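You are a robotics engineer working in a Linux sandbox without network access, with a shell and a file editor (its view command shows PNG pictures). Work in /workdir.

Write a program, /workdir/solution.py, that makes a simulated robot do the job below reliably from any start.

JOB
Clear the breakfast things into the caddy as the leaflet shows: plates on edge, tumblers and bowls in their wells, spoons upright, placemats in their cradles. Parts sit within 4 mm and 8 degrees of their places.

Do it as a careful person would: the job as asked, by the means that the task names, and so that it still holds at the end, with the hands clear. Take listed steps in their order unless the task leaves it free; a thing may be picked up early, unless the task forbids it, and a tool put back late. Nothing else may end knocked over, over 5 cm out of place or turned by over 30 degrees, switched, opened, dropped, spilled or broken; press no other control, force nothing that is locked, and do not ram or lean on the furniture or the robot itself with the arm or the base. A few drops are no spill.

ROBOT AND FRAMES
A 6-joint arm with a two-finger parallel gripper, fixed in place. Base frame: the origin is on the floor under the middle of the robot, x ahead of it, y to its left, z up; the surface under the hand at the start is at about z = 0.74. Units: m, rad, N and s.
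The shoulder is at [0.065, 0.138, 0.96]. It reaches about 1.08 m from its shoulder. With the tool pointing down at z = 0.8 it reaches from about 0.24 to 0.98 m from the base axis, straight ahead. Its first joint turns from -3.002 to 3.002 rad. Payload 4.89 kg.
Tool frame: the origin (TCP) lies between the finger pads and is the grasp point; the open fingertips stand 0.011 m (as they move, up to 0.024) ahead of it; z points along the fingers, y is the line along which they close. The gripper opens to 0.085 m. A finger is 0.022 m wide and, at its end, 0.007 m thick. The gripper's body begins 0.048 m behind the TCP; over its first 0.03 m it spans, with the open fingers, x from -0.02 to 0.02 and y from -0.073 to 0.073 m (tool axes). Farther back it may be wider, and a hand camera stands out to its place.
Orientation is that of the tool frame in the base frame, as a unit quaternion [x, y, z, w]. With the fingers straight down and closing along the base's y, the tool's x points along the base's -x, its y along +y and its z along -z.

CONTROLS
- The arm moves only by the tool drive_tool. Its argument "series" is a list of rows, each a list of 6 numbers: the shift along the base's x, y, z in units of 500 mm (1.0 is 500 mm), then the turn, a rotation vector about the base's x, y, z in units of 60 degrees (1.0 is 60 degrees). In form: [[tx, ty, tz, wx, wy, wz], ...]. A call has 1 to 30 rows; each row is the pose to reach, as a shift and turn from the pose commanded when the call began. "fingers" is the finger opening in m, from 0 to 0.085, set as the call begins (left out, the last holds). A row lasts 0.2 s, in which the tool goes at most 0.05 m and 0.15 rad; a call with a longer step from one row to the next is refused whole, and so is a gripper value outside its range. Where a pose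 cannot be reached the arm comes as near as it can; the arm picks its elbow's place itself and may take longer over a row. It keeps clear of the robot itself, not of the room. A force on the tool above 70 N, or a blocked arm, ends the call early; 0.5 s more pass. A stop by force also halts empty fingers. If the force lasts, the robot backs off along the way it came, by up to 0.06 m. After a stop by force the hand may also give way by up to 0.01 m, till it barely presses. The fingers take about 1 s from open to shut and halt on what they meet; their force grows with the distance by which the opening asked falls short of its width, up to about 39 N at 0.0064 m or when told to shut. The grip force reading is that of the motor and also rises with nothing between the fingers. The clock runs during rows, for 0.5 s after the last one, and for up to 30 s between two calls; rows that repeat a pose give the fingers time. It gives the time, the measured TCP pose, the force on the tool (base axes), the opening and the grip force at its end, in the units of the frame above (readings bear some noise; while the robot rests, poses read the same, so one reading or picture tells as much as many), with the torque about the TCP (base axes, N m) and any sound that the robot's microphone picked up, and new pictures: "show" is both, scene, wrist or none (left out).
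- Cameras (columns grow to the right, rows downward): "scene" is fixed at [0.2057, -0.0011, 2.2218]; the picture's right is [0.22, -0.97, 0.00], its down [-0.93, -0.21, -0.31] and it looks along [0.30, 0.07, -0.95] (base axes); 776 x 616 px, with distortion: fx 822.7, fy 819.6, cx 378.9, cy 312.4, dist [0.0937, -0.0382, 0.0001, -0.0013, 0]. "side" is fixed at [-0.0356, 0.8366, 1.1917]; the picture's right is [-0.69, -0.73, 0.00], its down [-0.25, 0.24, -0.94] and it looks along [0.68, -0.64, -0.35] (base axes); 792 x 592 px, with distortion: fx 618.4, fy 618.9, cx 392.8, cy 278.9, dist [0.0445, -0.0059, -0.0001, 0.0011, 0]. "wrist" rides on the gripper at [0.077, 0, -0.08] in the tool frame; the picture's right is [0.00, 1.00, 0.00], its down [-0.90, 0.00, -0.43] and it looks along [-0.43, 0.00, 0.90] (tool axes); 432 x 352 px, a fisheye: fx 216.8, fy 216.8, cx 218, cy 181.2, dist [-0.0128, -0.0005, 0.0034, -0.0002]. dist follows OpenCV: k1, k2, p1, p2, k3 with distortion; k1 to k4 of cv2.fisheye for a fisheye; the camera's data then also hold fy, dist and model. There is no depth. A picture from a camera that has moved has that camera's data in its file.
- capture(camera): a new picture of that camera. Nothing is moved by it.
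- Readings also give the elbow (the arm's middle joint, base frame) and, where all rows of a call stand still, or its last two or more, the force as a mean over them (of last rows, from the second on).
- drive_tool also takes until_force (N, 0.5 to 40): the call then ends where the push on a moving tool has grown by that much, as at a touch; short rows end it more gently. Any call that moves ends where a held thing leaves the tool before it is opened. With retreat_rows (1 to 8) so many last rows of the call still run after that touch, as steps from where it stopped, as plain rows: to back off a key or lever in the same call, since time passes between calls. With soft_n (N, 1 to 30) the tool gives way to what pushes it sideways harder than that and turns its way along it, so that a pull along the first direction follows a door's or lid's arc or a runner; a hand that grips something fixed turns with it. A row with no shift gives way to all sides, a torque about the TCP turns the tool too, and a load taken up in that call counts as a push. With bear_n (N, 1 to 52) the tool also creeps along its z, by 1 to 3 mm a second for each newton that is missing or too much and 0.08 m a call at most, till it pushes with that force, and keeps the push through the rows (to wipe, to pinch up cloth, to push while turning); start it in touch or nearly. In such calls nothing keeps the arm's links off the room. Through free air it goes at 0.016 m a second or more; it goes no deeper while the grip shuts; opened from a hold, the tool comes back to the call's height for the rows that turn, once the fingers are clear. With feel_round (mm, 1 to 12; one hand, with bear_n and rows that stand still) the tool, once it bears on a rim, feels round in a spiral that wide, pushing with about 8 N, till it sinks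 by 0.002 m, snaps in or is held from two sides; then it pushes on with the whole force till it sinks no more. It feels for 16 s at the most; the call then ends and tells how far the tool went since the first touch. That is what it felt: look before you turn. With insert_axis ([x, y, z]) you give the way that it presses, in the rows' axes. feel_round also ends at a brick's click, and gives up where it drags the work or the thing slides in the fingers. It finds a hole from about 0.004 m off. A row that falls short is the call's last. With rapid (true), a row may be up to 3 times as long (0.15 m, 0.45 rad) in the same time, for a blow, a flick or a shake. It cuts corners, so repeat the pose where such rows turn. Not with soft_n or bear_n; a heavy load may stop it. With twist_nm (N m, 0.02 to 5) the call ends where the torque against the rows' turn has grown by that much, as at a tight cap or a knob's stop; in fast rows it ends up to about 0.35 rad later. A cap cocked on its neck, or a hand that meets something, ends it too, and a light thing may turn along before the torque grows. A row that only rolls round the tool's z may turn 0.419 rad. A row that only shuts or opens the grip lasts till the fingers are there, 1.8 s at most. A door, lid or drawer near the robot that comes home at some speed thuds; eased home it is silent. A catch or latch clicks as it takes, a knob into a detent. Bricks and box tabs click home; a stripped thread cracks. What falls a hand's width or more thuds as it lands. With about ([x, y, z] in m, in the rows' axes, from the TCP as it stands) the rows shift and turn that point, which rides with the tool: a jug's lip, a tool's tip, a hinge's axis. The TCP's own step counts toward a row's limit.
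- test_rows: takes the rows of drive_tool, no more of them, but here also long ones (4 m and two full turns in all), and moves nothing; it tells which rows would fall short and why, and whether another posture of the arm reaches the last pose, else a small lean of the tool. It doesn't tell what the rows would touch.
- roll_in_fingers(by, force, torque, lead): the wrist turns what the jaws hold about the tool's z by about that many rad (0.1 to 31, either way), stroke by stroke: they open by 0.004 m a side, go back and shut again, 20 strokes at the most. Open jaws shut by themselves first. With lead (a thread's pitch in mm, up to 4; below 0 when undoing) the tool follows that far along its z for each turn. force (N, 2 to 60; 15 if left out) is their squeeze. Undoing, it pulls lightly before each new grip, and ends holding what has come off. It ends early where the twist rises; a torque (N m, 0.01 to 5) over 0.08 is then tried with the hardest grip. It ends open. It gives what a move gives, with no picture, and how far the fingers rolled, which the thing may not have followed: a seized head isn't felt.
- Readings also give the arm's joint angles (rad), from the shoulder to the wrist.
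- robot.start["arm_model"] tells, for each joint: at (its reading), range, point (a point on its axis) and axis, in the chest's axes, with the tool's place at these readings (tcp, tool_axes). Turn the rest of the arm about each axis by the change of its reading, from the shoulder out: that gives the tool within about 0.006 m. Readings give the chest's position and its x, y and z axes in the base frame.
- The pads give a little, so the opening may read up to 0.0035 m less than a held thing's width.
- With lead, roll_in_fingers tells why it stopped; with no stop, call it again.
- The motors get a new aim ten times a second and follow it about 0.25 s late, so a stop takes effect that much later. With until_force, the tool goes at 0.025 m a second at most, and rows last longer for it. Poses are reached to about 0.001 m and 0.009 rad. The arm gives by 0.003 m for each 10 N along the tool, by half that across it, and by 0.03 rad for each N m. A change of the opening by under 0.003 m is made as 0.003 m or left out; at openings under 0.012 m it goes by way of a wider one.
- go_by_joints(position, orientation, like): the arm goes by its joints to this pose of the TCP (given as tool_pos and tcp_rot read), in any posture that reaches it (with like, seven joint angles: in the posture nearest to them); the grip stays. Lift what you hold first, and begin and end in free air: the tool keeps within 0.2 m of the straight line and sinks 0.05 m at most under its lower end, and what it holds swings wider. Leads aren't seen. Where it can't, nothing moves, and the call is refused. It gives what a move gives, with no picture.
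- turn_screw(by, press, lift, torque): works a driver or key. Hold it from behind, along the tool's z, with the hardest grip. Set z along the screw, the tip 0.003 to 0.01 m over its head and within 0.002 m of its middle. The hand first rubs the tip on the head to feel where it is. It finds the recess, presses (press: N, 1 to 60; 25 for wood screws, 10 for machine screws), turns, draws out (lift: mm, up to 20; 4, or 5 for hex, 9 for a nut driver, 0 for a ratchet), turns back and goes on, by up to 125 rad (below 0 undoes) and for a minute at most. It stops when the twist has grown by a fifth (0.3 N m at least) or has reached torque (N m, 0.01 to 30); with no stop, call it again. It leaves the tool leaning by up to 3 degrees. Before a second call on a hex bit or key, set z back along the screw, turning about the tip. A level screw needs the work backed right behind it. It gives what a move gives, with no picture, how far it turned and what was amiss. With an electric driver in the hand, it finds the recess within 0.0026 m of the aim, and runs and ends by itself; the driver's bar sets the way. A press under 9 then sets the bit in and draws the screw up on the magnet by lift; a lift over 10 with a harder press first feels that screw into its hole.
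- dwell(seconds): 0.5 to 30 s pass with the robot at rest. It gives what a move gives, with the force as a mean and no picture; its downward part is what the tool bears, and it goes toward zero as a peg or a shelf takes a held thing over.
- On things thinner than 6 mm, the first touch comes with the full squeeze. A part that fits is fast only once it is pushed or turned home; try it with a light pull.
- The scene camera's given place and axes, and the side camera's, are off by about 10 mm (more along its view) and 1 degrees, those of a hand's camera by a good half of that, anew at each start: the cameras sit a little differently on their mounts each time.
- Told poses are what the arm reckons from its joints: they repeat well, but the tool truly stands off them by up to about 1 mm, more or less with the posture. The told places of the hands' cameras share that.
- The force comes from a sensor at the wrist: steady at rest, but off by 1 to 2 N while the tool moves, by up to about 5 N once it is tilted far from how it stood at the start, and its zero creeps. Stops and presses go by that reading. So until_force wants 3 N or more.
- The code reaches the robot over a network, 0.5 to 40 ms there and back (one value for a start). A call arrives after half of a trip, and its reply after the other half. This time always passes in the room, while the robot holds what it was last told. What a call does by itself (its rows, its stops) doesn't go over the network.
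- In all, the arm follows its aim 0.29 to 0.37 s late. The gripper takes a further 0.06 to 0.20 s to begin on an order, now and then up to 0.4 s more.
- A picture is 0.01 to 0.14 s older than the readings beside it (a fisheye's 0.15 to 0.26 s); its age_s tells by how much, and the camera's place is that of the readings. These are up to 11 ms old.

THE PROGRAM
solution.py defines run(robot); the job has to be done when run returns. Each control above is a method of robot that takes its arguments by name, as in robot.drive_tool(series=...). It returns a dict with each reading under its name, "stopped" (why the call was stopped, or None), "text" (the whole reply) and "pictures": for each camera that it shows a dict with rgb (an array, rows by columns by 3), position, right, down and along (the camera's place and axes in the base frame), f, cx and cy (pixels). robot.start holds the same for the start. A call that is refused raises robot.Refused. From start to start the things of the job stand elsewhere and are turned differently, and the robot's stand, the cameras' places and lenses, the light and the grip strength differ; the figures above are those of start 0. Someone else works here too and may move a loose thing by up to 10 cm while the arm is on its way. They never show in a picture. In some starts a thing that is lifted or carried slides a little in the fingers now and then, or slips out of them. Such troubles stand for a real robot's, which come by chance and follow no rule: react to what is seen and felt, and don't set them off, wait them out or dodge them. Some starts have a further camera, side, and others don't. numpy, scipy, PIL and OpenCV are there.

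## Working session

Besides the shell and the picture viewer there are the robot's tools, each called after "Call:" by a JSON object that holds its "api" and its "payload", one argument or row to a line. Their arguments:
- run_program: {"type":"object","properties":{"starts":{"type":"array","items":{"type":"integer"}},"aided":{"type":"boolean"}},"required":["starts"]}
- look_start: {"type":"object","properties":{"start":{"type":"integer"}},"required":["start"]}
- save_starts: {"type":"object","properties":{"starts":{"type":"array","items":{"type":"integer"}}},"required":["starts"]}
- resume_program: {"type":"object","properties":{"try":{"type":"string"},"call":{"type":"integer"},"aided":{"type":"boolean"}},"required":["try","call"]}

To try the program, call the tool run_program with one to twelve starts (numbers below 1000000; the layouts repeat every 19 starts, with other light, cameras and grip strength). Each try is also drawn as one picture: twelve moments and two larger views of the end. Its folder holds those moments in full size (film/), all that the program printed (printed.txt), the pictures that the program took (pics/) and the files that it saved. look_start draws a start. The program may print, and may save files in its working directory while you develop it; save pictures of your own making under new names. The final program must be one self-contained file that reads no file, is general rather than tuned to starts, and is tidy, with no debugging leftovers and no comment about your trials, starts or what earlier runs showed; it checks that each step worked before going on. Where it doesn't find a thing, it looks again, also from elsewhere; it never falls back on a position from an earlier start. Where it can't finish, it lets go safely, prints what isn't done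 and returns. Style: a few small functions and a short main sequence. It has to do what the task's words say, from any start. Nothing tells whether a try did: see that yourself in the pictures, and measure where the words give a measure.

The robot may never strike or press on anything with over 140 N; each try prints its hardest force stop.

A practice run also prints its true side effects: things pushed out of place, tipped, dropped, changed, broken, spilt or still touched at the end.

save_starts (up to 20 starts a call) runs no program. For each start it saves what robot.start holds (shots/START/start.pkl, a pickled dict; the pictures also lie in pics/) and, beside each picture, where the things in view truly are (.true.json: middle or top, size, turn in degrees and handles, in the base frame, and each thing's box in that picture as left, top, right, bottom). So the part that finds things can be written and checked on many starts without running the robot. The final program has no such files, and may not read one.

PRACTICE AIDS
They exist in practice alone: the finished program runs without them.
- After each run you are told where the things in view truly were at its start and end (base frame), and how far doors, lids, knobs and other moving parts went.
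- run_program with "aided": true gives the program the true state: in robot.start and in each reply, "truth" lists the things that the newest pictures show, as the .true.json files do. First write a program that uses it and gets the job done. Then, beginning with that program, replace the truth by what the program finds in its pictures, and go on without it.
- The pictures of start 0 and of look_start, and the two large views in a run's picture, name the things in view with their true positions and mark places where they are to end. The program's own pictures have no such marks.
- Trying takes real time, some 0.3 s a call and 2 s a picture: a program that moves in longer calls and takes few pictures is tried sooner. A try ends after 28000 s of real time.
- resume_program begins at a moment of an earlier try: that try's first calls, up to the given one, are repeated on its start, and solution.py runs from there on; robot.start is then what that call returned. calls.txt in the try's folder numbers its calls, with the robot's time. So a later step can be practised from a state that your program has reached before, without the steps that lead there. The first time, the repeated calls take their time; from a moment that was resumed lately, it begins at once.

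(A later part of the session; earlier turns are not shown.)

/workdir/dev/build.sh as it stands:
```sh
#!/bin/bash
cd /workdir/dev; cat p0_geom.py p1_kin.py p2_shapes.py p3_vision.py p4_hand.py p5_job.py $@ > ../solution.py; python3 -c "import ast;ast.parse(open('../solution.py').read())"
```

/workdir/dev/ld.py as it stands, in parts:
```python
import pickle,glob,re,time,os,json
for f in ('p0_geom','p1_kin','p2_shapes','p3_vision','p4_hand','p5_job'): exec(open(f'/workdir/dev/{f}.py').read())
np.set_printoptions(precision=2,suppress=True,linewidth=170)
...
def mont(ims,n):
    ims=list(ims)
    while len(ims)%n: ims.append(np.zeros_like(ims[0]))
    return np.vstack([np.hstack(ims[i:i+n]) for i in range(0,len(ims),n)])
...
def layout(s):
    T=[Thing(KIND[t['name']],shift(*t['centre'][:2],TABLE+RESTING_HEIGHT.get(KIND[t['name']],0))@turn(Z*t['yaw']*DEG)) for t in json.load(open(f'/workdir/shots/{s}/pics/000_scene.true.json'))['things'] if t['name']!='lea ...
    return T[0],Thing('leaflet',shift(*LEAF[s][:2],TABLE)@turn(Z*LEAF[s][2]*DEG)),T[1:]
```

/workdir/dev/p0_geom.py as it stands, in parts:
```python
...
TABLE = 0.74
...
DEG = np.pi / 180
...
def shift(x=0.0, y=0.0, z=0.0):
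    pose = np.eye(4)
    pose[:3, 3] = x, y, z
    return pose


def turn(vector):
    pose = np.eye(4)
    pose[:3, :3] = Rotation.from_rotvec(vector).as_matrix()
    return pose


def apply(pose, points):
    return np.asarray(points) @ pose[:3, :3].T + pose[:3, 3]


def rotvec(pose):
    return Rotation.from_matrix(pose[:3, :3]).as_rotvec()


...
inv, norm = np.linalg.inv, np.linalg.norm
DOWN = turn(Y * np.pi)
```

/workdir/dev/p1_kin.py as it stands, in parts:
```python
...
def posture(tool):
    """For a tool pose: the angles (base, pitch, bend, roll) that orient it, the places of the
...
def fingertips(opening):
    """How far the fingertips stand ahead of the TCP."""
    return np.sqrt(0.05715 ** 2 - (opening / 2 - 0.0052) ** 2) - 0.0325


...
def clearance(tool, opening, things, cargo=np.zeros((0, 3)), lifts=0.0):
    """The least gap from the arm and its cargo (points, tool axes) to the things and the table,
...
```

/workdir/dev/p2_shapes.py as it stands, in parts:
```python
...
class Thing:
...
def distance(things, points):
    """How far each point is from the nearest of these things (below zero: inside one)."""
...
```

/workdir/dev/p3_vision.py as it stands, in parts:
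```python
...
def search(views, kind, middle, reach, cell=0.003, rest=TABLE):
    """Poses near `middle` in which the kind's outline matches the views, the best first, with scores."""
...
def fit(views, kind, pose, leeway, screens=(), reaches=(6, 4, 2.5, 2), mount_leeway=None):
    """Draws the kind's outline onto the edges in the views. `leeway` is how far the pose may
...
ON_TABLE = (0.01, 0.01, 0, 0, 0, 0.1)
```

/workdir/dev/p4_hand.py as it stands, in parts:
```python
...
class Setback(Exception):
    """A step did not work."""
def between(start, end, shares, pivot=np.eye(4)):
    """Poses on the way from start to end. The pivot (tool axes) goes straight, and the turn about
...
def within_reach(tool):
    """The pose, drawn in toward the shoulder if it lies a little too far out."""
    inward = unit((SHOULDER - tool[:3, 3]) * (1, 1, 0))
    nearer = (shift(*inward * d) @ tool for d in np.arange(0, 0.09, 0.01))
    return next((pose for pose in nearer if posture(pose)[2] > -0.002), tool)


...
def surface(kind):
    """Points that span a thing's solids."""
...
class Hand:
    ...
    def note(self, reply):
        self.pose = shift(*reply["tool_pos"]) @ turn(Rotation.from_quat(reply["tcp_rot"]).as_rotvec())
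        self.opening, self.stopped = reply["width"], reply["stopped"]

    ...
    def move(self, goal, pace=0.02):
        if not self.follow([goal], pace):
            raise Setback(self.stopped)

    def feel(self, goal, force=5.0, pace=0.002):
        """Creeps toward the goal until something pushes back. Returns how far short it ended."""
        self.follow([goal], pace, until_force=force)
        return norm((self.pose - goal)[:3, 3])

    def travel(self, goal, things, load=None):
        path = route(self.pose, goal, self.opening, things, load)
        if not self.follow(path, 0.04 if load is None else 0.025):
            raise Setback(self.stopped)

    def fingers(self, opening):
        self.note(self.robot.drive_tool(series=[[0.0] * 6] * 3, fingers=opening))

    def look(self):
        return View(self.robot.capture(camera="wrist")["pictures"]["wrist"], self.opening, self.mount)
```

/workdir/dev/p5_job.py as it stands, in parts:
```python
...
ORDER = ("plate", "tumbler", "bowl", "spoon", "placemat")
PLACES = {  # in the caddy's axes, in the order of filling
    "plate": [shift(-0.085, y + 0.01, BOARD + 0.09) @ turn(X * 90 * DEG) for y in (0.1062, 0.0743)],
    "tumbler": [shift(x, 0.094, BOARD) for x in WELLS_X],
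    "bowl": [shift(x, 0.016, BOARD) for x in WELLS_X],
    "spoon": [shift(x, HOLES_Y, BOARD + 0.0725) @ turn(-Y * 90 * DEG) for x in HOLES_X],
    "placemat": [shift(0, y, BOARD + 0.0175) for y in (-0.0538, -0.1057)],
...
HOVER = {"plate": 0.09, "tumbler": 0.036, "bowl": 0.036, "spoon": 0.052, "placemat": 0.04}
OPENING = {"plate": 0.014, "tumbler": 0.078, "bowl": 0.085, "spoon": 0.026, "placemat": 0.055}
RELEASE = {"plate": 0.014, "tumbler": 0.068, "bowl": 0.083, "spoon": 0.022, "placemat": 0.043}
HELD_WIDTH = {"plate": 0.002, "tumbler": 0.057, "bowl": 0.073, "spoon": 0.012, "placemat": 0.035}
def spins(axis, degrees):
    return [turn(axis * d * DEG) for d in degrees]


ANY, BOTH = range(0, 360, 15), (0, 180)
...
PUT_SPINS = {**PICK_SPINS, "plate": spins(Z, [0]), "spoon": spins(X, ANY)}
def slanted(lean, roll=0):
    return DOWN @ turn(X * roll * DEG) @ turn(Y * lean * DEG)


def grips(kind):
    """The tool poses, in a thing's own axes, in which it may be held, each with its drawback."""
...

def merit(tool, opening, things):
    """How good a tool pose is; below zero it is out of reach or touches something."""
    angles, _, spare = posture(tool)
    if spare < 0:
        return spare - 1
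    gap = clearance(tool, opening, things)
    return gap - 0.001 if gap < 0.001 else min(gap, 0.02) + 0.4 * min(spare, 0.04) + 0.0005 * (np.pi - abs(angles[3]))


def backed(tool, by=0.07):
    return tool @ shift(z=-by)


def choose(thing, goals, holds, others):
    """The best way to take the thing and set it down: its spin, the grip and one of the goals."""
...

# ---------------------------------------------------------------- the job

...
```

```bash
cd /workdir && cat runs/007_start14/trace.txt; ls runs/007_start14
```

```text
    [pic 0 call 3]
    [pic 1 call 5]
    [pic 2 call 7]
    [pic 3 call 9]
    [pic 4 call 11]
    [pic 5 call 13]
    [pic 6 call 15]
    [pic 7 call 17]
    [pic 8 call 19]
    [pic 9 call 21]
plate [ 0.574 -0.235  0.74 ]
    [pic 10 call 24]
  seen 0.8 1.0 moved 2.8
  grasp short 0.3 width 0.0024
    [pic 11 call 28]
  held table 1.0 [ 1.  -0.2 -1.5] [-0.5  0.2 -0. ] 0.0024
    [pic 12 call 30]
  held lifted 0.83 [ 1.2  0.  -3.5] [0.9 0.2 0. ] 0.0024
    [pic 13 call 32]
  held hover 0.69 [ 1.3  2.  -1.7] [-1.1 -0.3  0. ] 0.0024
    [pic 14 call 34]
  held hover2 0.68 [0.  0.4 0.1] [ 0.1 -0.  -0. ] 0.0024
    [call 36] stopped in row 22: the force on the tool changed by as much as was asked; the commanded pose now lies on the row's line, as far along as the tool got F=[1.1, 4.5, -2.0] w=0.0024
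  put short 4.2 stopped in row 22: the force on the tool changed by as much as was asked; the commanded pose now lies on the row's line, as far along as the tool got
    [pic 15 call 37]
  held seated 0.59 [-0.1 -1.8  2.3] [-1.7  0.4  0. ] 0.0024
    [pic 16 call 40]
plate [0.557 0.359 0.74 ]
    [pic 17 call 43]
  seen 0.79 0.95 moved 1.7
  grasp short 0.8 width 0.0032
    [pic 18 call 47]
  held table 0.98 [ 0.3 -1.1 -1.4] [-0.3 -0.7 -0. ] 0.0032
    [pic 19 call 49]
  held lifted 0.98 [ 0.7 -0.8 -3.2] [ 1.  -0.5  0. ] 0.0035
    [pic 20 call 51]
  held hover 0.83 [ 0.8  2.7 -0.1] [ 0.3  0.1 -0. ] 0.0032
    [pic 21 call 53]
  held hover2 0.85 [0.1 1.  0.8] [-0.   0.2 -0. ] 0.0032
    [call 55] stopped in row 21: the force on the tool changed by as much as was asked; the commanded pose now lies on the row's line, as far along as the tool got F=[1.0, 4.3, -1.6] w=0.0032
  put short 6.1 stopped in row 21: the force on the tool changed by as much as was asked; the commanded pose now lies on the row's line, as far along as the tool got
    [pic 22 call 56]
  held seated 0.61 [-0.7  0.8 -0.9] [1.2 1.6 0. ] 0.0032
    [pic 23 call 59]
tumbler [0.902 0.303 0.74 ]
    [pic 24 call 62]
  seen 0.98 1.0 moved 2.4
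  grasp short 0.4 width 0.0572
    [pic 25 call 66]
  held table 0.82 [-0.2 -0.1 -1.1] [0.4 0.2 0. ] 0.0572
    [pic 26 call 68]
  held lifted 0.78 [-0.2 -0.8 -1.1] [0.3 0.1 0. ] 0.0572
    [pic 27 call 70]
  held hover 0.81 [-0.3 -0.3 -0.9] [ 0.9 -0.4  0. ] 0.0572
    [pic 28 call 72]
  held hover2 0.78 [ 0.  -0.2  0. ] [-0.1  0.   0. ] 0.0572
    [call 73] stopped in row 20: the force on the tool changed by as much as was asked; the commanded pose now lies on the row's line, as far along as the tool got F=[-0.2, -0.1, 0.4] w=0.0572
  put short 3.8 stopped in row 20: the force on the tool changed by as much as was asked; the commanded pose now lies on the row's line, as far along as the tool got
    [pic 29 call 74]
  held seated 0.85 [0.2 0.1 0.2] [-0.1 -0.2  0. ] 0.0572
    [pic 30 call 77]
tumbler [ 0.753 -0.294  0.74 ]
    [pic 31 call 80]
  seen 0.99 0.44 moved 101.6
    [pic 32 call 83]
  seen 1.0 0.29 moved 24.9
    [pic 33 call 86]
  seen 1.0 0.42 moved 7.3
  grasp short 0.1 width 0.0
    [pic 34 call 90]
  held table 0.0 [0. 0. 0.] [-0.  0.  0.] 0.0
    [pic 35 call 92]
  held lifted 0.0 [0. 0. 0.] [ 0.  0. -0.] 0.0
    [pic 36 call 94]
  held hover 0.0 [0. 0. 0.] [-0.  0.  0.] 0.0
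    [pic 37 call 96]
  held hover2 0.0 [-0. -0.  0.] [ 0. -0.  0.] 0.0
  put short 0.6 None
    [pic 38 call 98]
  held seated 0.0 [ 0. -0.  0.] [ 0. -0.  0.] 0.0
    [pic 39 call 101]
bowl [0.713 0.347 0.74 ]
    [pic 40 call 104]
  seen 1.0 1.0 moved 1.3
  grasp short 0.3 width 0.0737
    [pic 41 call 108]
  held table 1.0 [ 0.  -0.8 -0.7] [-0.1  0.1  0. ] 0.0737
    [pic 42 call 110]
  held lifted 0.97 [ 0.1 -0.6 -0.7] [-0.1  0.1 -0. ] 0.0737
    [pic 43 call 112]
  held hover 1.0 [ 0.5 -0.7 -0.7] [-0.3 -0.2 -0. ] 0.0737
    [pic 44 call 114]
  held hover2 1.0 [ 0.3 -0.1 -0.1] [ 0.1 -0.   0. ] 0.0737
    [call 115] stopped in row 20: the force on the tool changed by as much as was asked; the commanded pose now lies on the row's line, as far along as the tool got F=[-0.1, 0.8, 0.5] w=0.0732
  put short 3.5 stopped in row 20: the force on the tool changed by as much as was asked; the commanded pose now lies on the row's line, as far along as the tool got
    [pic 45 call 116]
  held seated 1.0 [ 0.2 -0.3 -0.6] [ 0.2 -0.2  0. ] 0.0732
    [pic 46 call 119]
bowl [ 0.734 -0.186  0.74 ]
    [pic 47 call 122]
  seen 1.0 1.0 moved 0.9
  grasp short 0.4 width 0.0729
    [pic 48 call 126]
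  held table 0.97 [ 1.  -0.8 -1.1] [-0.1 -0.6  0. ] 0.0729
    [pic 49 call 128]
  held lifted 0.97 [ 0.8 -0.5 -0.9] [-0.2 -0.5  0. ] 0.0729
    [pic 50 call 130]
  held hover 1.0 [ 0.9 -1.  -0.8] [-0.2 -0.6  0. ] 0.0729
    [pic 51 call 132]
  held hover2 1.0 [-0.5  0.5 -0.3] [-0.1  0.1  0. ] 0.0729
    [call 133] stopped in row 20: the force on the tool changed by as much as was asked; the commanded pose now lies on the row's line, as far along as the tool got F=[-0.3, 0.2, 0.3] w=0.0729
  put short 3.6 stopped in row 20: the force on the tool changed by as much as was asked; the commanded pose now lies on the row's line, as far along as the tool got
    [pic 52 call 134]
  held seated 0.97 [-0.1  0.1  0.1] [-0.2  0.1 -0. ] 0.0729
    [pic 53 call 137]
spoon [0.805 0.376 0.746]
  SETBACK no grip
    [pic 54 call 138]
spoon [ 0.825 -0.262  0.746]
  SETBACK no grip
    [pic 55 call 139]
placemat [0.664 0.555 0.758]
    [pic 56 call 142]
  seen 0.96 0.98 moved 1.2
  grasp short 0.3 width 0.0348
    [pic 57 call 146]
  held table 0.96 [-2.2 -0.3  1.1] [-0.   0.  -0.1] 0.0348
    [pic 58 call 148]
  held lifted 0.94 [-1.9 -0.5  1.1] [-0.   0.  -0.1] 0.0348
    [pic 59 call 150]
  held hover 0.56 [-1.1 -0.1  0.5] [-0.   0.4 -0. ] 0.0348
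    [pic 60 call 152]
  held hover2 0.47 [-0.5 -0.3  0.1] [-0.   0.2 -0. ] 0.0348
    [call 153] stopped in row 21: the force on the tool changed by as much as was asked; the commanded pose now lies on the row's line, as far along as the tool got F=[-1.0, -0.3, 0.1] w=0.0348
  put short 5.0 stopped in row 21: the force on the tool changed by as much as was asked; the commanded pose now lies on the row's line, as far along as the tool got
    [pic 61 call 154]
  held seated 0.81 [-0.8  0.1  0.8] [-0.  -0.1 -0.1] 0.0348
    [pic 62 call 157]
placemat [ 0.608 -0.409  0.758]
    [pic 63 call 160]
  seen 0.98 0.97 moved 3.5
  grasp short 0.8 width 0.0348
    [pic 64 call 164]
  held table 0.94 [-3.3 -0.8  1.5] [-0.   0.2 -0.2] 0.0348
    [pic 65 call 166]
  held lifted 0.83 [-2.4 -0.7  1.4] [-0.   0.4 -0.2] 0.0348
    [pic 66 call 168]
  held hover 0.65 [-2.1 -0.1  0.8] [-0.   0.5 -0.2] 0.0348
    [pic 67 call 170]
  held hover2 0.63 [-0.5 -0.3  0.3] [0.  0.1 0.2] 0.0348
    [call 171] stopped in row 22: the force on the tool changed by as much as was asked; the commanded pose now lies on the row's line, as far along as the tool got F=[-0.6, 0.8, 0.5] w=0.0348
  put short 5.3 stopped in row 22: the force on the tool changed by as much as was asked; the commanded pose now lies on the row's line, as far along as the tool got
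    [pic 68 call 172]
  held seated 0.8 [-0.6 -0.3  0.7] [-0.  -0.3  0. ] 0.0348
    [pic 69 call 175]
    [pic 70 call 177]
calls.txt
film
film.png
log.pkl
pics
printed.txt
solution.py
trace.txt
```

View /workdir/runs/007_start14/film.png

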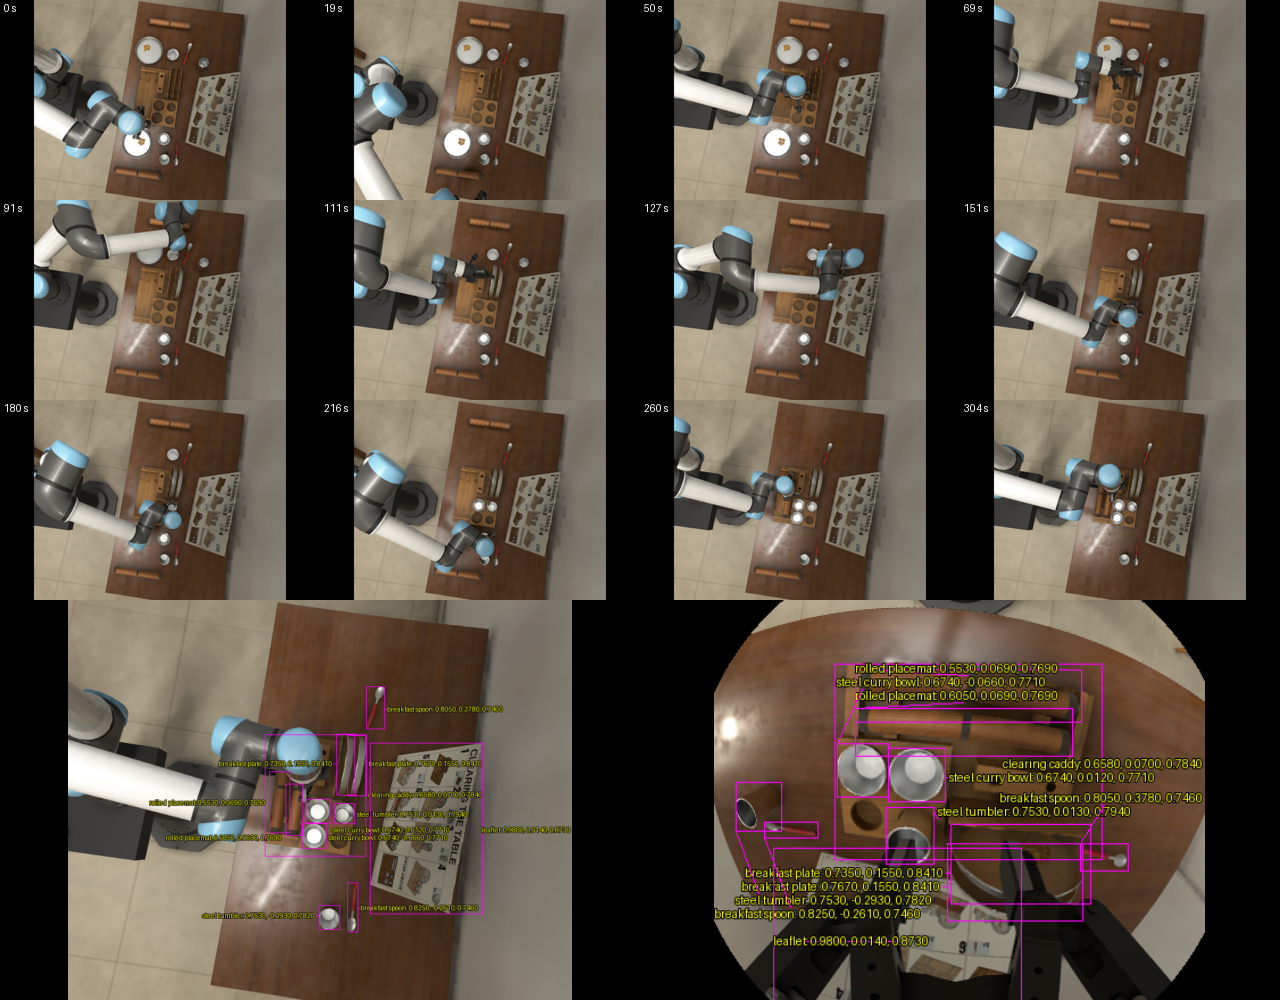

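```bash
cd /workdir && cat > dev/sh.py <<'EOF'
exec(open('/workdir/dev/ld.py').read())
import sys
log=pickle.load(open(f'/workdir/runs/{sys.argv[1]}/log.pkl','rb'))
ims=[]
k=float(os.environ.get('K',1))
for i in map(int,sys.argv[2:]):
    im=cv2.resize((255*(log[i]['pic']['rgb'][:,:,::-1]/255)**.75).astype(np.uint8),None,fx=k,fy=k,interpolation=cv2.INTER_CUBIC)
    cv2.putText(im,str(i),(5,20),0,.7,(0,255,255),2); ims.append(im)
cv2.imwrite('/workdir/v/a.png',mont(ims,min(len(ims),int(os.environ.get('N',3)))))
EOF
python3 dev/sh.py 007_start14 10 12 13 15 16 23 24 31 32; cat runs/007_start14/printed.txt | head; python3 -c "
import pickle
l=pickle.load(open('runs/007_start14/log.pkl','rb'))
for i in (13,14,15,16,22,23,70):
  print(i,[t for t in l[i]['truth']['things'] if 'plate' in t['name']] if isinstance(l[i]['truth'],dict) else [t for t in l[i]['truth'] if 'plate' in t['name']])
"
```

```text
13 [{'name': 'breakfast plate', 'centre': [0.557, 0.36, 0.75], 'size': [0.18, 0.18, 0.02], 'yaw': 90.0, 'tilt': 0, 'foot_top_z': [0.74, 0.76]}, {'name': 'breakfast plate', 'centre': [0.766, 0.153, 0.932], 'size': [0.18, 0.18, 0.02], 'yaw': 91.0, 'tilt': 90, 'foot_top_z': [0.815, 1.049]}]
14 [{'name': 'breakfast plate', 'centre': [0.557, 0.36, 0.75], 'size': [0.18, 0.18, 0.02], 'yaw': 90.0, 'tilt': 0, 'foot_top_z': [0.74, 0.76]}, {'name': 'breakfast plate', 'centre': [0.764, 0.153, 0.929], 'size': [0.18, 0.18, 0.02], 'yaw': 95.0, 'tilt': 92, 'foot_top_z': [0.811, 1.047]}]
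15 [{'name': 'breakfast plate', 'centre': [0.557, 0.36, 0.75], 'size': [0.18, 0.18, 0.02], 'yaw': 90.0, 'tilt': 0, 'foot_top_z': [0.74, 0.76]}, {'name': 'breakfast plate', 'centre': [0.763, 0.154, 0.842], 'size': [0.18, 0.18, 0.02], 'yaw': 93.0, 'tilt': 91, 'foot_top_z': [0.724, 0.959]}]
16 [{'name': 'breakfast plate', 'centre': [0.557, 0.36, 0.75], 'size': [0.18, 0.18, 0.02], 'yaw': 90.0, 'tilt': 0, 'foot_top_z': [0.74, 0.76]}, {'name': 'breakfast plate', 'centre': [0.767, 0.155, 0.841], 'size': [0.18, 0.18, 0.02], 'yaw': 82.0, 'tilt': 87, 'foot_top_z': [0.723, 0.958]}]
22 [{'name': 'breakfast plate', 'centre': [0.733, 0.154, 0.842], 'size': [0.18, 0.18, 0.02], 'yaw': 90.0, 'tilt': 90, 'foot_top_z': [0.72, 0.964]}, {'name': 'breakfast plate', 'centre': [0.767, 0.155, 0.841], 'size': [0.18, 0.18, 0.02], 'yaw': 82.0, 'tilt': 87, 'foot_top_z': [0.723, 0.958]}]
23 [{'name': 'breakfast plate', 'centre': [0.735, 0.155, 0.841], 'size': [0.18, 0.18, 0.02], 'yaw': 88.0, 'tilt': 87, 'foot_top_z': [0.719, 0.964]}, {'name': 'breakfast plate', 'centre': [0.767, 0.155, 0.841], 'size': [0.18, 0.18, 0.02], 'yaw': 82.0, 'tilt': 87, 'foot_top_z': [0.723, 0.958]}]
70 [{'name': 'breakfast plate', 'centre': [0.735, 0.155, 0.841], 'size': [0.18, 0.18, 0.02], 'yaw': 88.0, 'tilt': 87, 'foot_top_z': [0.719, 0.964]}, {'name': 'breakfast plate', 'centre': [0.767, 0.155, 0.841], 'size': [0.18, 0.18, 0.02], 'yaw': 82.0, 'tilt': 87, 'foot_top_z': [0.723, 0.958]}]
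```

View /workdir/v/a.png

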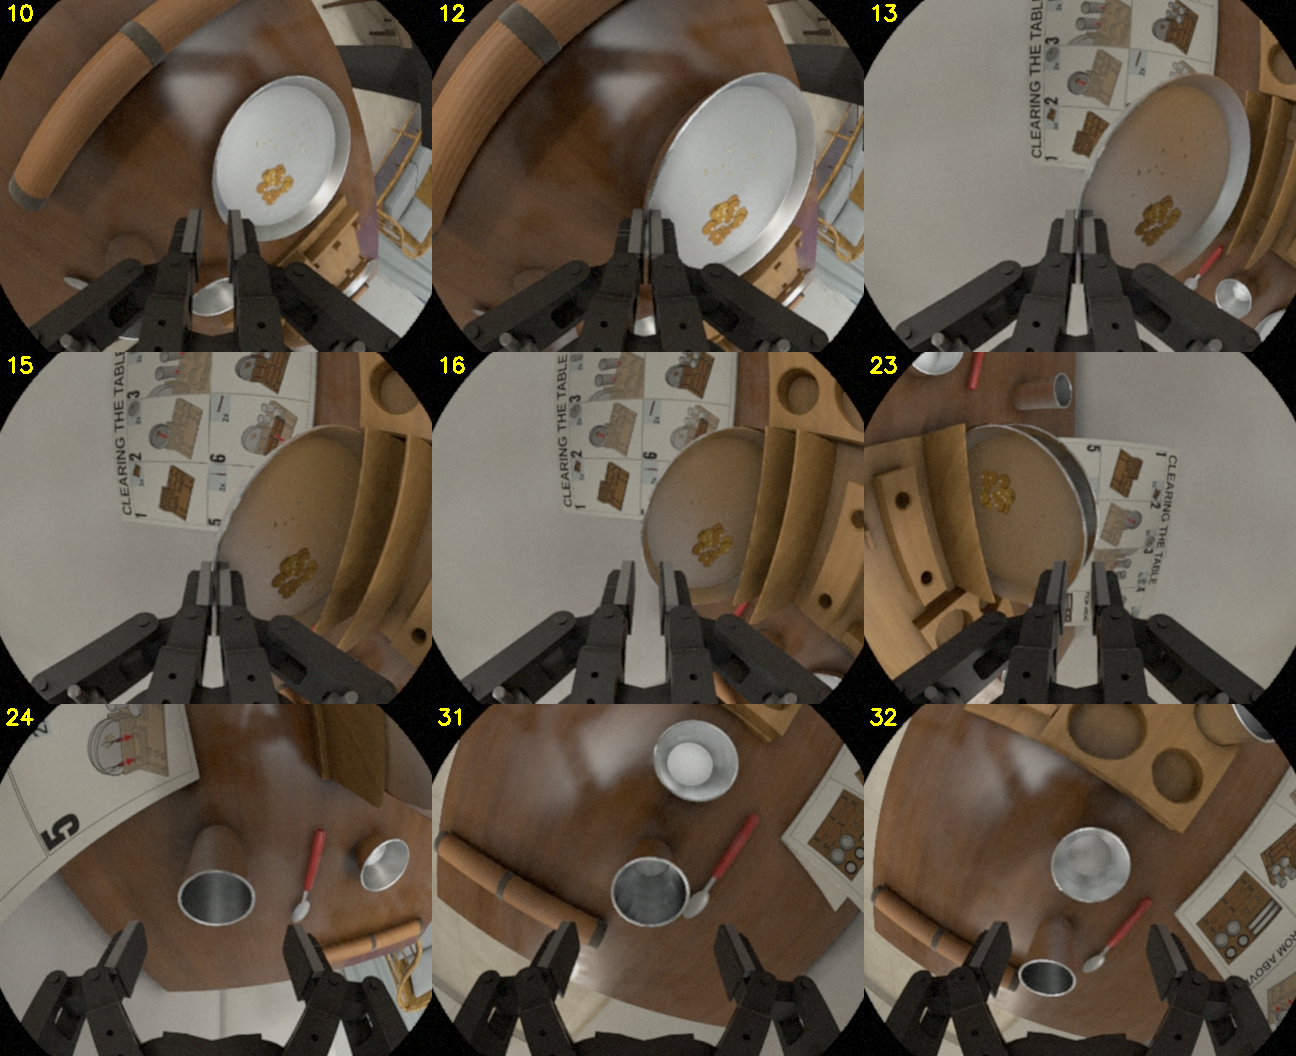

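```bash
cd /workdir && python3 - <<'EOF'
s=open('dev/p5_job.py').read()
head=s[:s.index("# ---------------------------------------------------------------- the job")]
head=head.replace('''def merit(''','''def shifting_grips():
    """Grips in which a spoon can be fetched from afar, to be laid down nearer."""
    holds = []
    for lean in (0, -20, 20, -40, 40):
        for roll in (0, -10, 10, -20, 20):
            for flip in spins(Z, BOTH):
                tool = shift(-0.02) @ slanted(lean, roll) @ flip
                tips = [(x, y, fingertips(0.02)) for x in (-0.011, 0.011) for y in (-0.017, 0.017)]
                holds.append((backed(tool, (-0.0055 - apply(tool, tips)[:, 2].min()) / -tool[2, 2]), abs(lean) / 2 + 3 * abs(roll)))
    return holds


def merit(''').replace('"spoon": 0.026','"spoon": 0.02')
open('dev/p5_plan.py','w').write(head)
EOF
cat > dev/p6_job.py <<'EOF'
# ---------------------------------------------------------------- the job

def aimed_at(point, yaw, tilt=0, away=0.27):
    """A tool pose whose camera has the point in the free part of its picture."""
    facing = turn(Z * (np.arctan2(point[1], point[0]) + yaw * DEG)) @ turn(-Y * tilt * DEG) @ DOWN
    return shift(*point) @ facing @ shift(-0.077, 0, 0.08) @ shift(*away * np.array([0.35, 0, -0.937]))


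def survey(hand, things=()):
    hand.fingers(0.085)
    views = []
    for bearing, radius in ((-38, 0.55), (4, 0.5), (46, 0.55), (36, 0.83), (4, 0.83), (-30, 0.83)):
        hand.travel(turn(Z * bearing * DEG) @ shift(radius, 0, 1.1) @ DOWN, things)
        views.append(hand.look())
    return views


def find_caddy(hand, views, leaflet):
    caddy = Thing("caddy", search(views, "caddy", (0.7, 0.05), (0.35, 0.45), cell=0.004)[0][1])
    close = []
    for yaw, tilt in ((-160, 0), (-80, 0), (0, 20), (100, 0)):
        hand.travel(within_reach(aimed_at(caddy.pose[:3, 3] + 0.03 * Z, yaw, tilt)), [leaflet])
        close.append(hand.look())
    for seen, reaches in ((views, (4, 3)), (views + close, (8, 6, 4)), (views + close, (3, 2, 1.5))):
        caddy.pose, share = fit(seen, "caddy", caddy.pose, ON_TABLE, [caddy], reaches, (0.006,) * 3 + (0.012,) * 3)
    return caddy


def find_things(views, known):
    things = []
    for kind in ("plate", "placemat", "bowl", "spoon", "tumbler"):
        for score, pose in search(views, kind, (0.75, 0.05), (0.45, 0.78)):
            if sum(t.kind == kind for t in things) < 2 and distance(known + things, apply(pose, surface(kind))).min() > -0.004:
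                things.append(Thing(kind, fit(views, kind, pose, ON_TABLE, reaches=(3, 2))[0]))
    return things


def find_again(hand, thing, others):
    hand.fingers(0.085)
    views = []
    for yaw, tilt in ((-150, 0), (-50, 10), (60, 10)):
        goal = within_reach(aimed_at(thing.pose[:3, 3] * (1, 1, 0) + TABLE * Z, yaw, tilt, 0.33))
        if merit(goal, 0.085, others) > 0:
            hand.travel(goal, others)
            views.append(hand.look())
    for score, pose in search(views, thing.kind, thing.pose[:2, 3], (0.25, 0.25)):
        if distance(others, apply(pose, surface(thing.kind))).min() > -0.004:
            thing.pose, share = fit(views, thing.kind, pose, ON_TABLE, others, reaches=(3, 2))
            print("  found again", len(views), round(score, 2), round(share, 2), thing.pose[:3, 3].round(3))
            return


IN_HAND = {"plate": (0.004, 0.004, 0.004, 0.05, 0.05, 0), "tumbler": (0.004, 0.004, 0.004, 0.05, 0.05, 0),
           "bowl": (0.004, 0.004, 0.004, 0.05, 0.05, 0), "spoon": (0.004, 0.001, 0.001, 0, 0.03, 0.01),
           "placemat": (0.004, 0.001, 0.001, 0, 0.03, 0.01)}


def transfer(hand, thing, plan, others):
    kind = thing.kind
    take, grip, put = plan
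    hand.fingers(OPENING[kind])
    hand.travel(backed(thing.pose @ take @ grip), others + [thing])
    pose, share = fit([hand.look()], kind, thing.pose, ON_TABLE, others)
    moved = norm((pose - thing.pose)[:3, 3])
    print("  seen", round(share, 2), "moved", round(moved * 1000, 1))
    if share < 0.6 or moved > 0.008:
        raise Setback("moved")
    thing.pose = pose
    grasp = thing.pose @ take @ grip
    hand.move(backed(grasp, 0.04))
    short = hand.feel(grasp, 6, 0.004)
    if short > 0.005:
        hand.move(backed(grasp))
        raise Setback("fingers landed on something")
    hand.fingers(0)
    print("  grasp short", round(short * 1000, 1), "width", hand.opening)
    load = Thing(kind, inv(hand.pose) @ thing.pose @ take)

    def held(tag):
        pose, share = fit([hand.look()], kind, hand.pose @ load.pose, IN_HAND[kind], reaches=(10, 6, 4, 2.5, 2))
        off = inv(hand.pose @ load.pose) @ pose
        print("  held", tag, round(share, 2), (off[:3, 3] * 1000).round(1), (rotvec(off) / DEG).round(1), hand.opening)
        if abs(hand.opening - HELD_WIDTH[kind]) > 0.004 or hand.opening < 0.001:
            thing.pose = hand.pose @ load.pose
            raise Setback("not held")
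        return inv(hand.pose) @ pose

    held("table")
    try:
        hand.move(shift(z=0.025) @ hand.pose, 0.008)
        held("lifted")
        hand.travel(shift(z=HOVER[kind]) @ put @ inv(load.pose), others, load)
        load.pose = held("hover")
        goal = put @ inv(load.pose)
        hand.move(shift(z=HOVER[kind]) @ goal)
    except Setback:
        thing.pose = hand.pose @ load.pose
        raise
    held("hover2")
    short = hand.feel(shift(z=-0.002) @ goal)
    print("  put short", round(short * 1000, 1), hand.stopped)
    if short > 0.012:
        held("blocked")
        hand.note(hand.robot.drive_tool(series=[[0.0] * 6] * 3, bear_n=8, feel_round=6, insert_axis=[0, 0, -1]))
        print("  felt round", ((hand.pose - goal)[:3, 3] * 1000).round(1))
    held("seated")
    hand.fingers(RELEASE[kind])
    hand.move(backed(hand.pose, 0.045), 0.008)
    thing.pose = put
    hand.look()


def twist(hand, spoon, place, others):
    options = []
    for flip in spins(Z, BOTH):
        grip = shift(0.066) @ turn(-Y * 90 * DEG) @ turn(Z * 90 * DEG) @ flip
        for spin in spins(X, BOTH):
            start, end = spoon.pose @ grip, place @ spin @ grip
            worst = min(merit(p, 0.022, others) for p in between(start, end, np.linspace(0, 1, 7)))
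            options.append((worst - 0.003 * norm(rotvec(end @ inv(start))), start, end))
    worst, start, end = max(options, key=lambda o: o[0])
    print("  twist", round(worst, 4), round(norm(rotvec(end @ inv(start))) / DEG))
    hand.fingers(0.026)
    hand.travel(backed(start, 0.05), others + [spoon])
    hand.look()
    print("  short", hand.feel(start, 4, 0.004))
    hand.fingers(0.003)
    print("  pinch", hand.opening)
    hand.look()
    hand.move(end, 0.03)
    hand.look()
    print("  pinch", hand.opening)
    hand.fingers(0.02)
    hand.move(backed(end, 0.05), 0.01)
    hand.look()
    spoon.pose = place


def stow(hand, thing, place, others, spots):
    kind = thing.kind
    goals = [place @ s for s in PUT_SPINS[kind]]
    plan = choose(thing, goals, grips(kind), others)
    if plan is None and kind == "spoon":
        rests = [spot @ shift(z=0.006) @ s for spot in spots for s in spins(Z, range(0, 360, 30))]
        rests = [r for r in rests if merit(r @ grips(kind)[0][0], OPENING[kind], others) > 0.03
                 and distance(others, apply(r, surface(kind))).min() > 0.02]
        plan = choose(thing, rests, shifting_grips(), others)
        if plan is None:
            raise Setback("no grip to shift")
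        print("  shift to", plan[2][:3, 3].round(3))
        transfer(hand, thing, plan, others)
        plan = choose(thing, goals, grips(kind), others)
    if plan is None:
        raise Setback("no grip")
    transfer(hand, thing, plan, others)
    if kind == "spoon":
        twist(hand, thing, place, others)


def run(robot):
    hand = Hand(robot)
    views = survey(hand)
    leaflet = Thing("leaflet", search(views, "leaflet", (0.95, 0.0), (0.3, 0.5))[0][1])
    caddy = find_caddy(hand, views, leaflet)
    things = find_things(views, [caddy, leaflet])
    spots = [t.pose for t in things if t.kind in ("plate", "bowl")]
    for kind in ORDER:
        for place, thing in zip(PLACES[kind], [t for t in things if t.kind == kind]):
            print(kind, thing.pose[:3, 3].round(3))
            others = [caddy, leaflet] + [t for t in things if t is not thing]
            for attempt in range(3):
                try:
                    stow(hand, thing, caddy.pose @ place, others, spots)
                    break
                except Setback as why:
                    print("  SETBACK", why)
                    hand.look()
                    try:
                        hand.fingers(OPENING[kind])
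                        hand.move(shift(z=0.08) @ hand.pose)
                        find_again(hand, thing, others)
                    except Setback as why:
                        print("  SETBACK 2", why)
    hand.travel(aimed_at(caddy.pose[:3, 3] + 0.1 * Z, 0), things + [caddy, leaflet])
    hand.look()
EOF
rm dev/p5_job.py
sed -i 's/p5_job.py/p5_plan.py p6_job.py/' dev/build.sh
sed -i "s/'p5_job'/'p5_plan','p6_job'/" dev/ld.py
python3 - <<'EOF'
exec(open('/workdir/dev/ld.py').read())
for s in range(19):
    caddy,leaf,things=layout(s); o=f'{s}:'; t0=time.time()
    spots=[t.pose for t in things if t.kind in('plate','bowl')]
    for kind in ORDER[:4]:
        for place,th in zip(PLACES[kind],[t for t in things if t.kind==kind]):
            place=caddy.pose@place; others=[caddy,leaf]+[t for t in things if t is not th]
            if kind=='spoon':
                goals=[place@q for q in PUT_SPINS[kind]]
                plan=choose(th,goals,grips(kind),others)
                if plan is None:
                    rests = [spot @ shift(z=0.006) @ q for spot in spots for q in spins(Z, range(0, 360, 30))]
                    rests = [r for r in rests if merit(r @ grips(kind)[0][0], OPENING[kind], others) > 0.03 and distance(others, apply(r, surface(kind))).min() > 0.02]
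                    hs=shifting_grips()
                    plan=choose(th,rests,hs,others)
                    if plan is None: o+=f' NOSHIFT({len(rests)})'
                    else:
                        o+=f' shift[{len(rests)} d{[d for g,d in hs if g is plan[1]][0]}]'; th.pose=plan[2]; plan=choose(th,goals,grips(kind),others)
                o+=' none' if plan is None else ' ok(%.0f)'%(1000*clearance(plan[2]@plan[1],.022,others))
            th.pose=place
    print(o,'%.0fs'%(time.time()-t0))
EOF
```

```text
0: shift[31 d10.0] ok(14) ok(14) 1s
1: shift[24 d30.0] ok(14) ok(14) 1s
2: ok(14) shift[27 d0.0] ok(14) 2s
3: NOSHIFT(25) none shift[24 d30.0] ok(14) 1s
4: NOSHIFT(22) none ok(14) 0s
5: ok(14) ok(14) 0s
6: shift[23 d0.0] ok(14) shift[22 d0.0] ok(14) 2s
7: shift[23 d10.0] ok(14) ok(14) 1s
8: ok(14) shift[35 d10.0] ok(14) 2s
9: ok(14) shift[30 d30.0] ok(14) 2s
10: ok(14) ok(14) 0s
11: ok(14) shift[24 d30.0] ok(14) 1s
12: shift[27 d0.0] ok(14) shift[26 d0.0] ok(14) 2s
13: shift[26 d80.0] ok(14) shift[25 d30.0] ok(14) 1s
14: shift[29 d0.0] ok(14) shift[30 d0.0] ok(14) 3s
15: shift[34 d0.0] ok(14) shift[33 d60.0] ok(14) 2s
16: shift[29 d10.0] ok(14) shift[28 d30.0] ok(14) 2s
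17: shift[41 d0.0] ok(14) shift[41 d10.0] ok(14) 5s
18: shift[30 d0.0] ok(14) ok(14) 1s
```

```bash
cd /workdir && dev/build.sh harness.py; python3 - <<'EOF'
exec(open('/workdir/dev/ld.py').read())
for s in (3,4,9,13):
    caddy,leaf,things=layout(s)
    print(s,'leaf',leaf.pose[:2,3],'caddy',caddy.pose[:2,3].round(3),[(t.kind,t.pose[:2,3].round(3).tolist(),round(yaw(t.pose))) for t in things if t.kind in('spoon','plate')])
    for th in things:
        if th.kind=='spoon' and s!=9:
            others=[caddy,leaf]+[t for t in things if t.kind in('placemat','spoon') and t is not th]
            r=sorted([(round(posture(th.pose@g)[2],3),round(float(clearance(th.pose@g,.02,others)),3),round(posture(backed(th.pose@g))[2],3),d) for g,d in shifting_grips()])[::-1][:6]
            print('   ',r)
EOF
```

```text
3 leaf [ 1.1  -0.15] caddy [0.72 0.02] [('plate', [0.657, 0.325], -83), ('spoon', [1.023, 0.259], 105), ('plate', [0.675, -0.285], -20), ('spoon', [0.933, -0.259], -110)]
    [(np.float64(0.003), 0.033, np.float64(0.024), 60.0), (np.float64(0.003), 0.033, np.float64(0.024), 60.0), (np.float64(-0.006), 0.033, np.float64(0.014), 70.0), (np.float64(-0.006), 0.033, np.float64(0.014), 70.0), (np.float64(-0.006), 0.033, np.float64(0.011), 70.0), (np.float64(-0.006), 0.033, np.float64(0.011), 70.0)]
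    [(np.float64(0.09), 0.033, np.float64(0.109), 70.0), (np.float64(0.09), 0.033, np.float64(0.109), 70.0), (np.float64(0.088), 0.033, np.float64(0.109), 60.0), (np.float64(0.088), 0.033, np.float64(0.109), 60.0), (np.float64(0.072), 0.026, np.float64(0.083), 80.0), (np.float64(0.072), 0.017, np.float64(0.083), 80.0)]
4 leaf [ 1.06 -0.07] caddy [0.71 0.18] [('plate', [0.636, 0.469], -89), ('spoon', [0.955, 0.448], 71), ('plate', [0.625, -0.135], -20), ('spoon', [0.881, -0.133], -92)]
    [(np.float64(0.078), -0.005, np.float64(0.125), 80.0), (np.float64(0.078), -0.005, np.float64(0.125), 80.0), (np.float64(0.057), 0.009, np.float64(0.095), 50.0), (np.float64(0.057), 0.009, np.float64(0.095), 50.0), (np.float64(0.044), 0.03, np.float64(0.076), 70.0), (np.float64(0.044), 0.021, np.float64(0.076), 70.0)]
    [(np.float64(0.173), 0.033, np.float64(0.193), 60.0), (np.float64(0.173), 0.033, np.float64(0.193), 60.0), (np.float64(0.171), 0.033, np.float64(0.191), 70.0), (np.float64(0.171), 0.025, np.float64(0.191), 70.0), (np.float64(0.156), 0.033, np.float64(0.168), 70.0), (np.float64(0.156), 0.033, np.float64(0.168), 70.0)]
9 leaf [ 0.86 -0.25] caddy [ 0.52 -0.02] [('plate', [0.457, 0.274], -90), ('spoon', [0.782, 0.23], 105), ('plate', [0.442, -0.337], 173), ('spoon', [0.715, -0.343], -82)]
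13 leaf [ 1.1 -0.1] caddy [0.76 0.07] [('plate', [0.681, 0.365], -5), ('spoon', [0.95, 0.364], 123), ('plate', [0.675, -0.235], -20), ('spoon', [0.949, -0.204], -84)]
    [(np.float64(0.042), 0.033, np.float64(0.066), 70.0), (np.float64(0.042), 0.033, np.float64(0.066), 70.0), (np.float64(0.033), 0.033, np.float64(0.054), 60.0), (np.float64(0.033), 0.033, np.float64(0.054), 60.0), (np.float64(0.029), 0.026, np.float64(0.051), 80.0), (np.float64(0.029), 0.017, np.float64(0.051), 80.0)]
    [(np.float64(0.109), 0.033, np.float64(0.135), 70.0), (np.float64(0.109), 0.025, np.float64(0.135), 70.0), (np.float64(0.102), 0.013, np.float64(0.129), 80.0), (np.float64(0.102), 0.005, np.float64(0.129), 80.0), (np.float64(0.092), 0.033, np.float64(0.111), 60.0), (np.float64(0.092), 0.033, np.float64(0.111), 60.0)]
```

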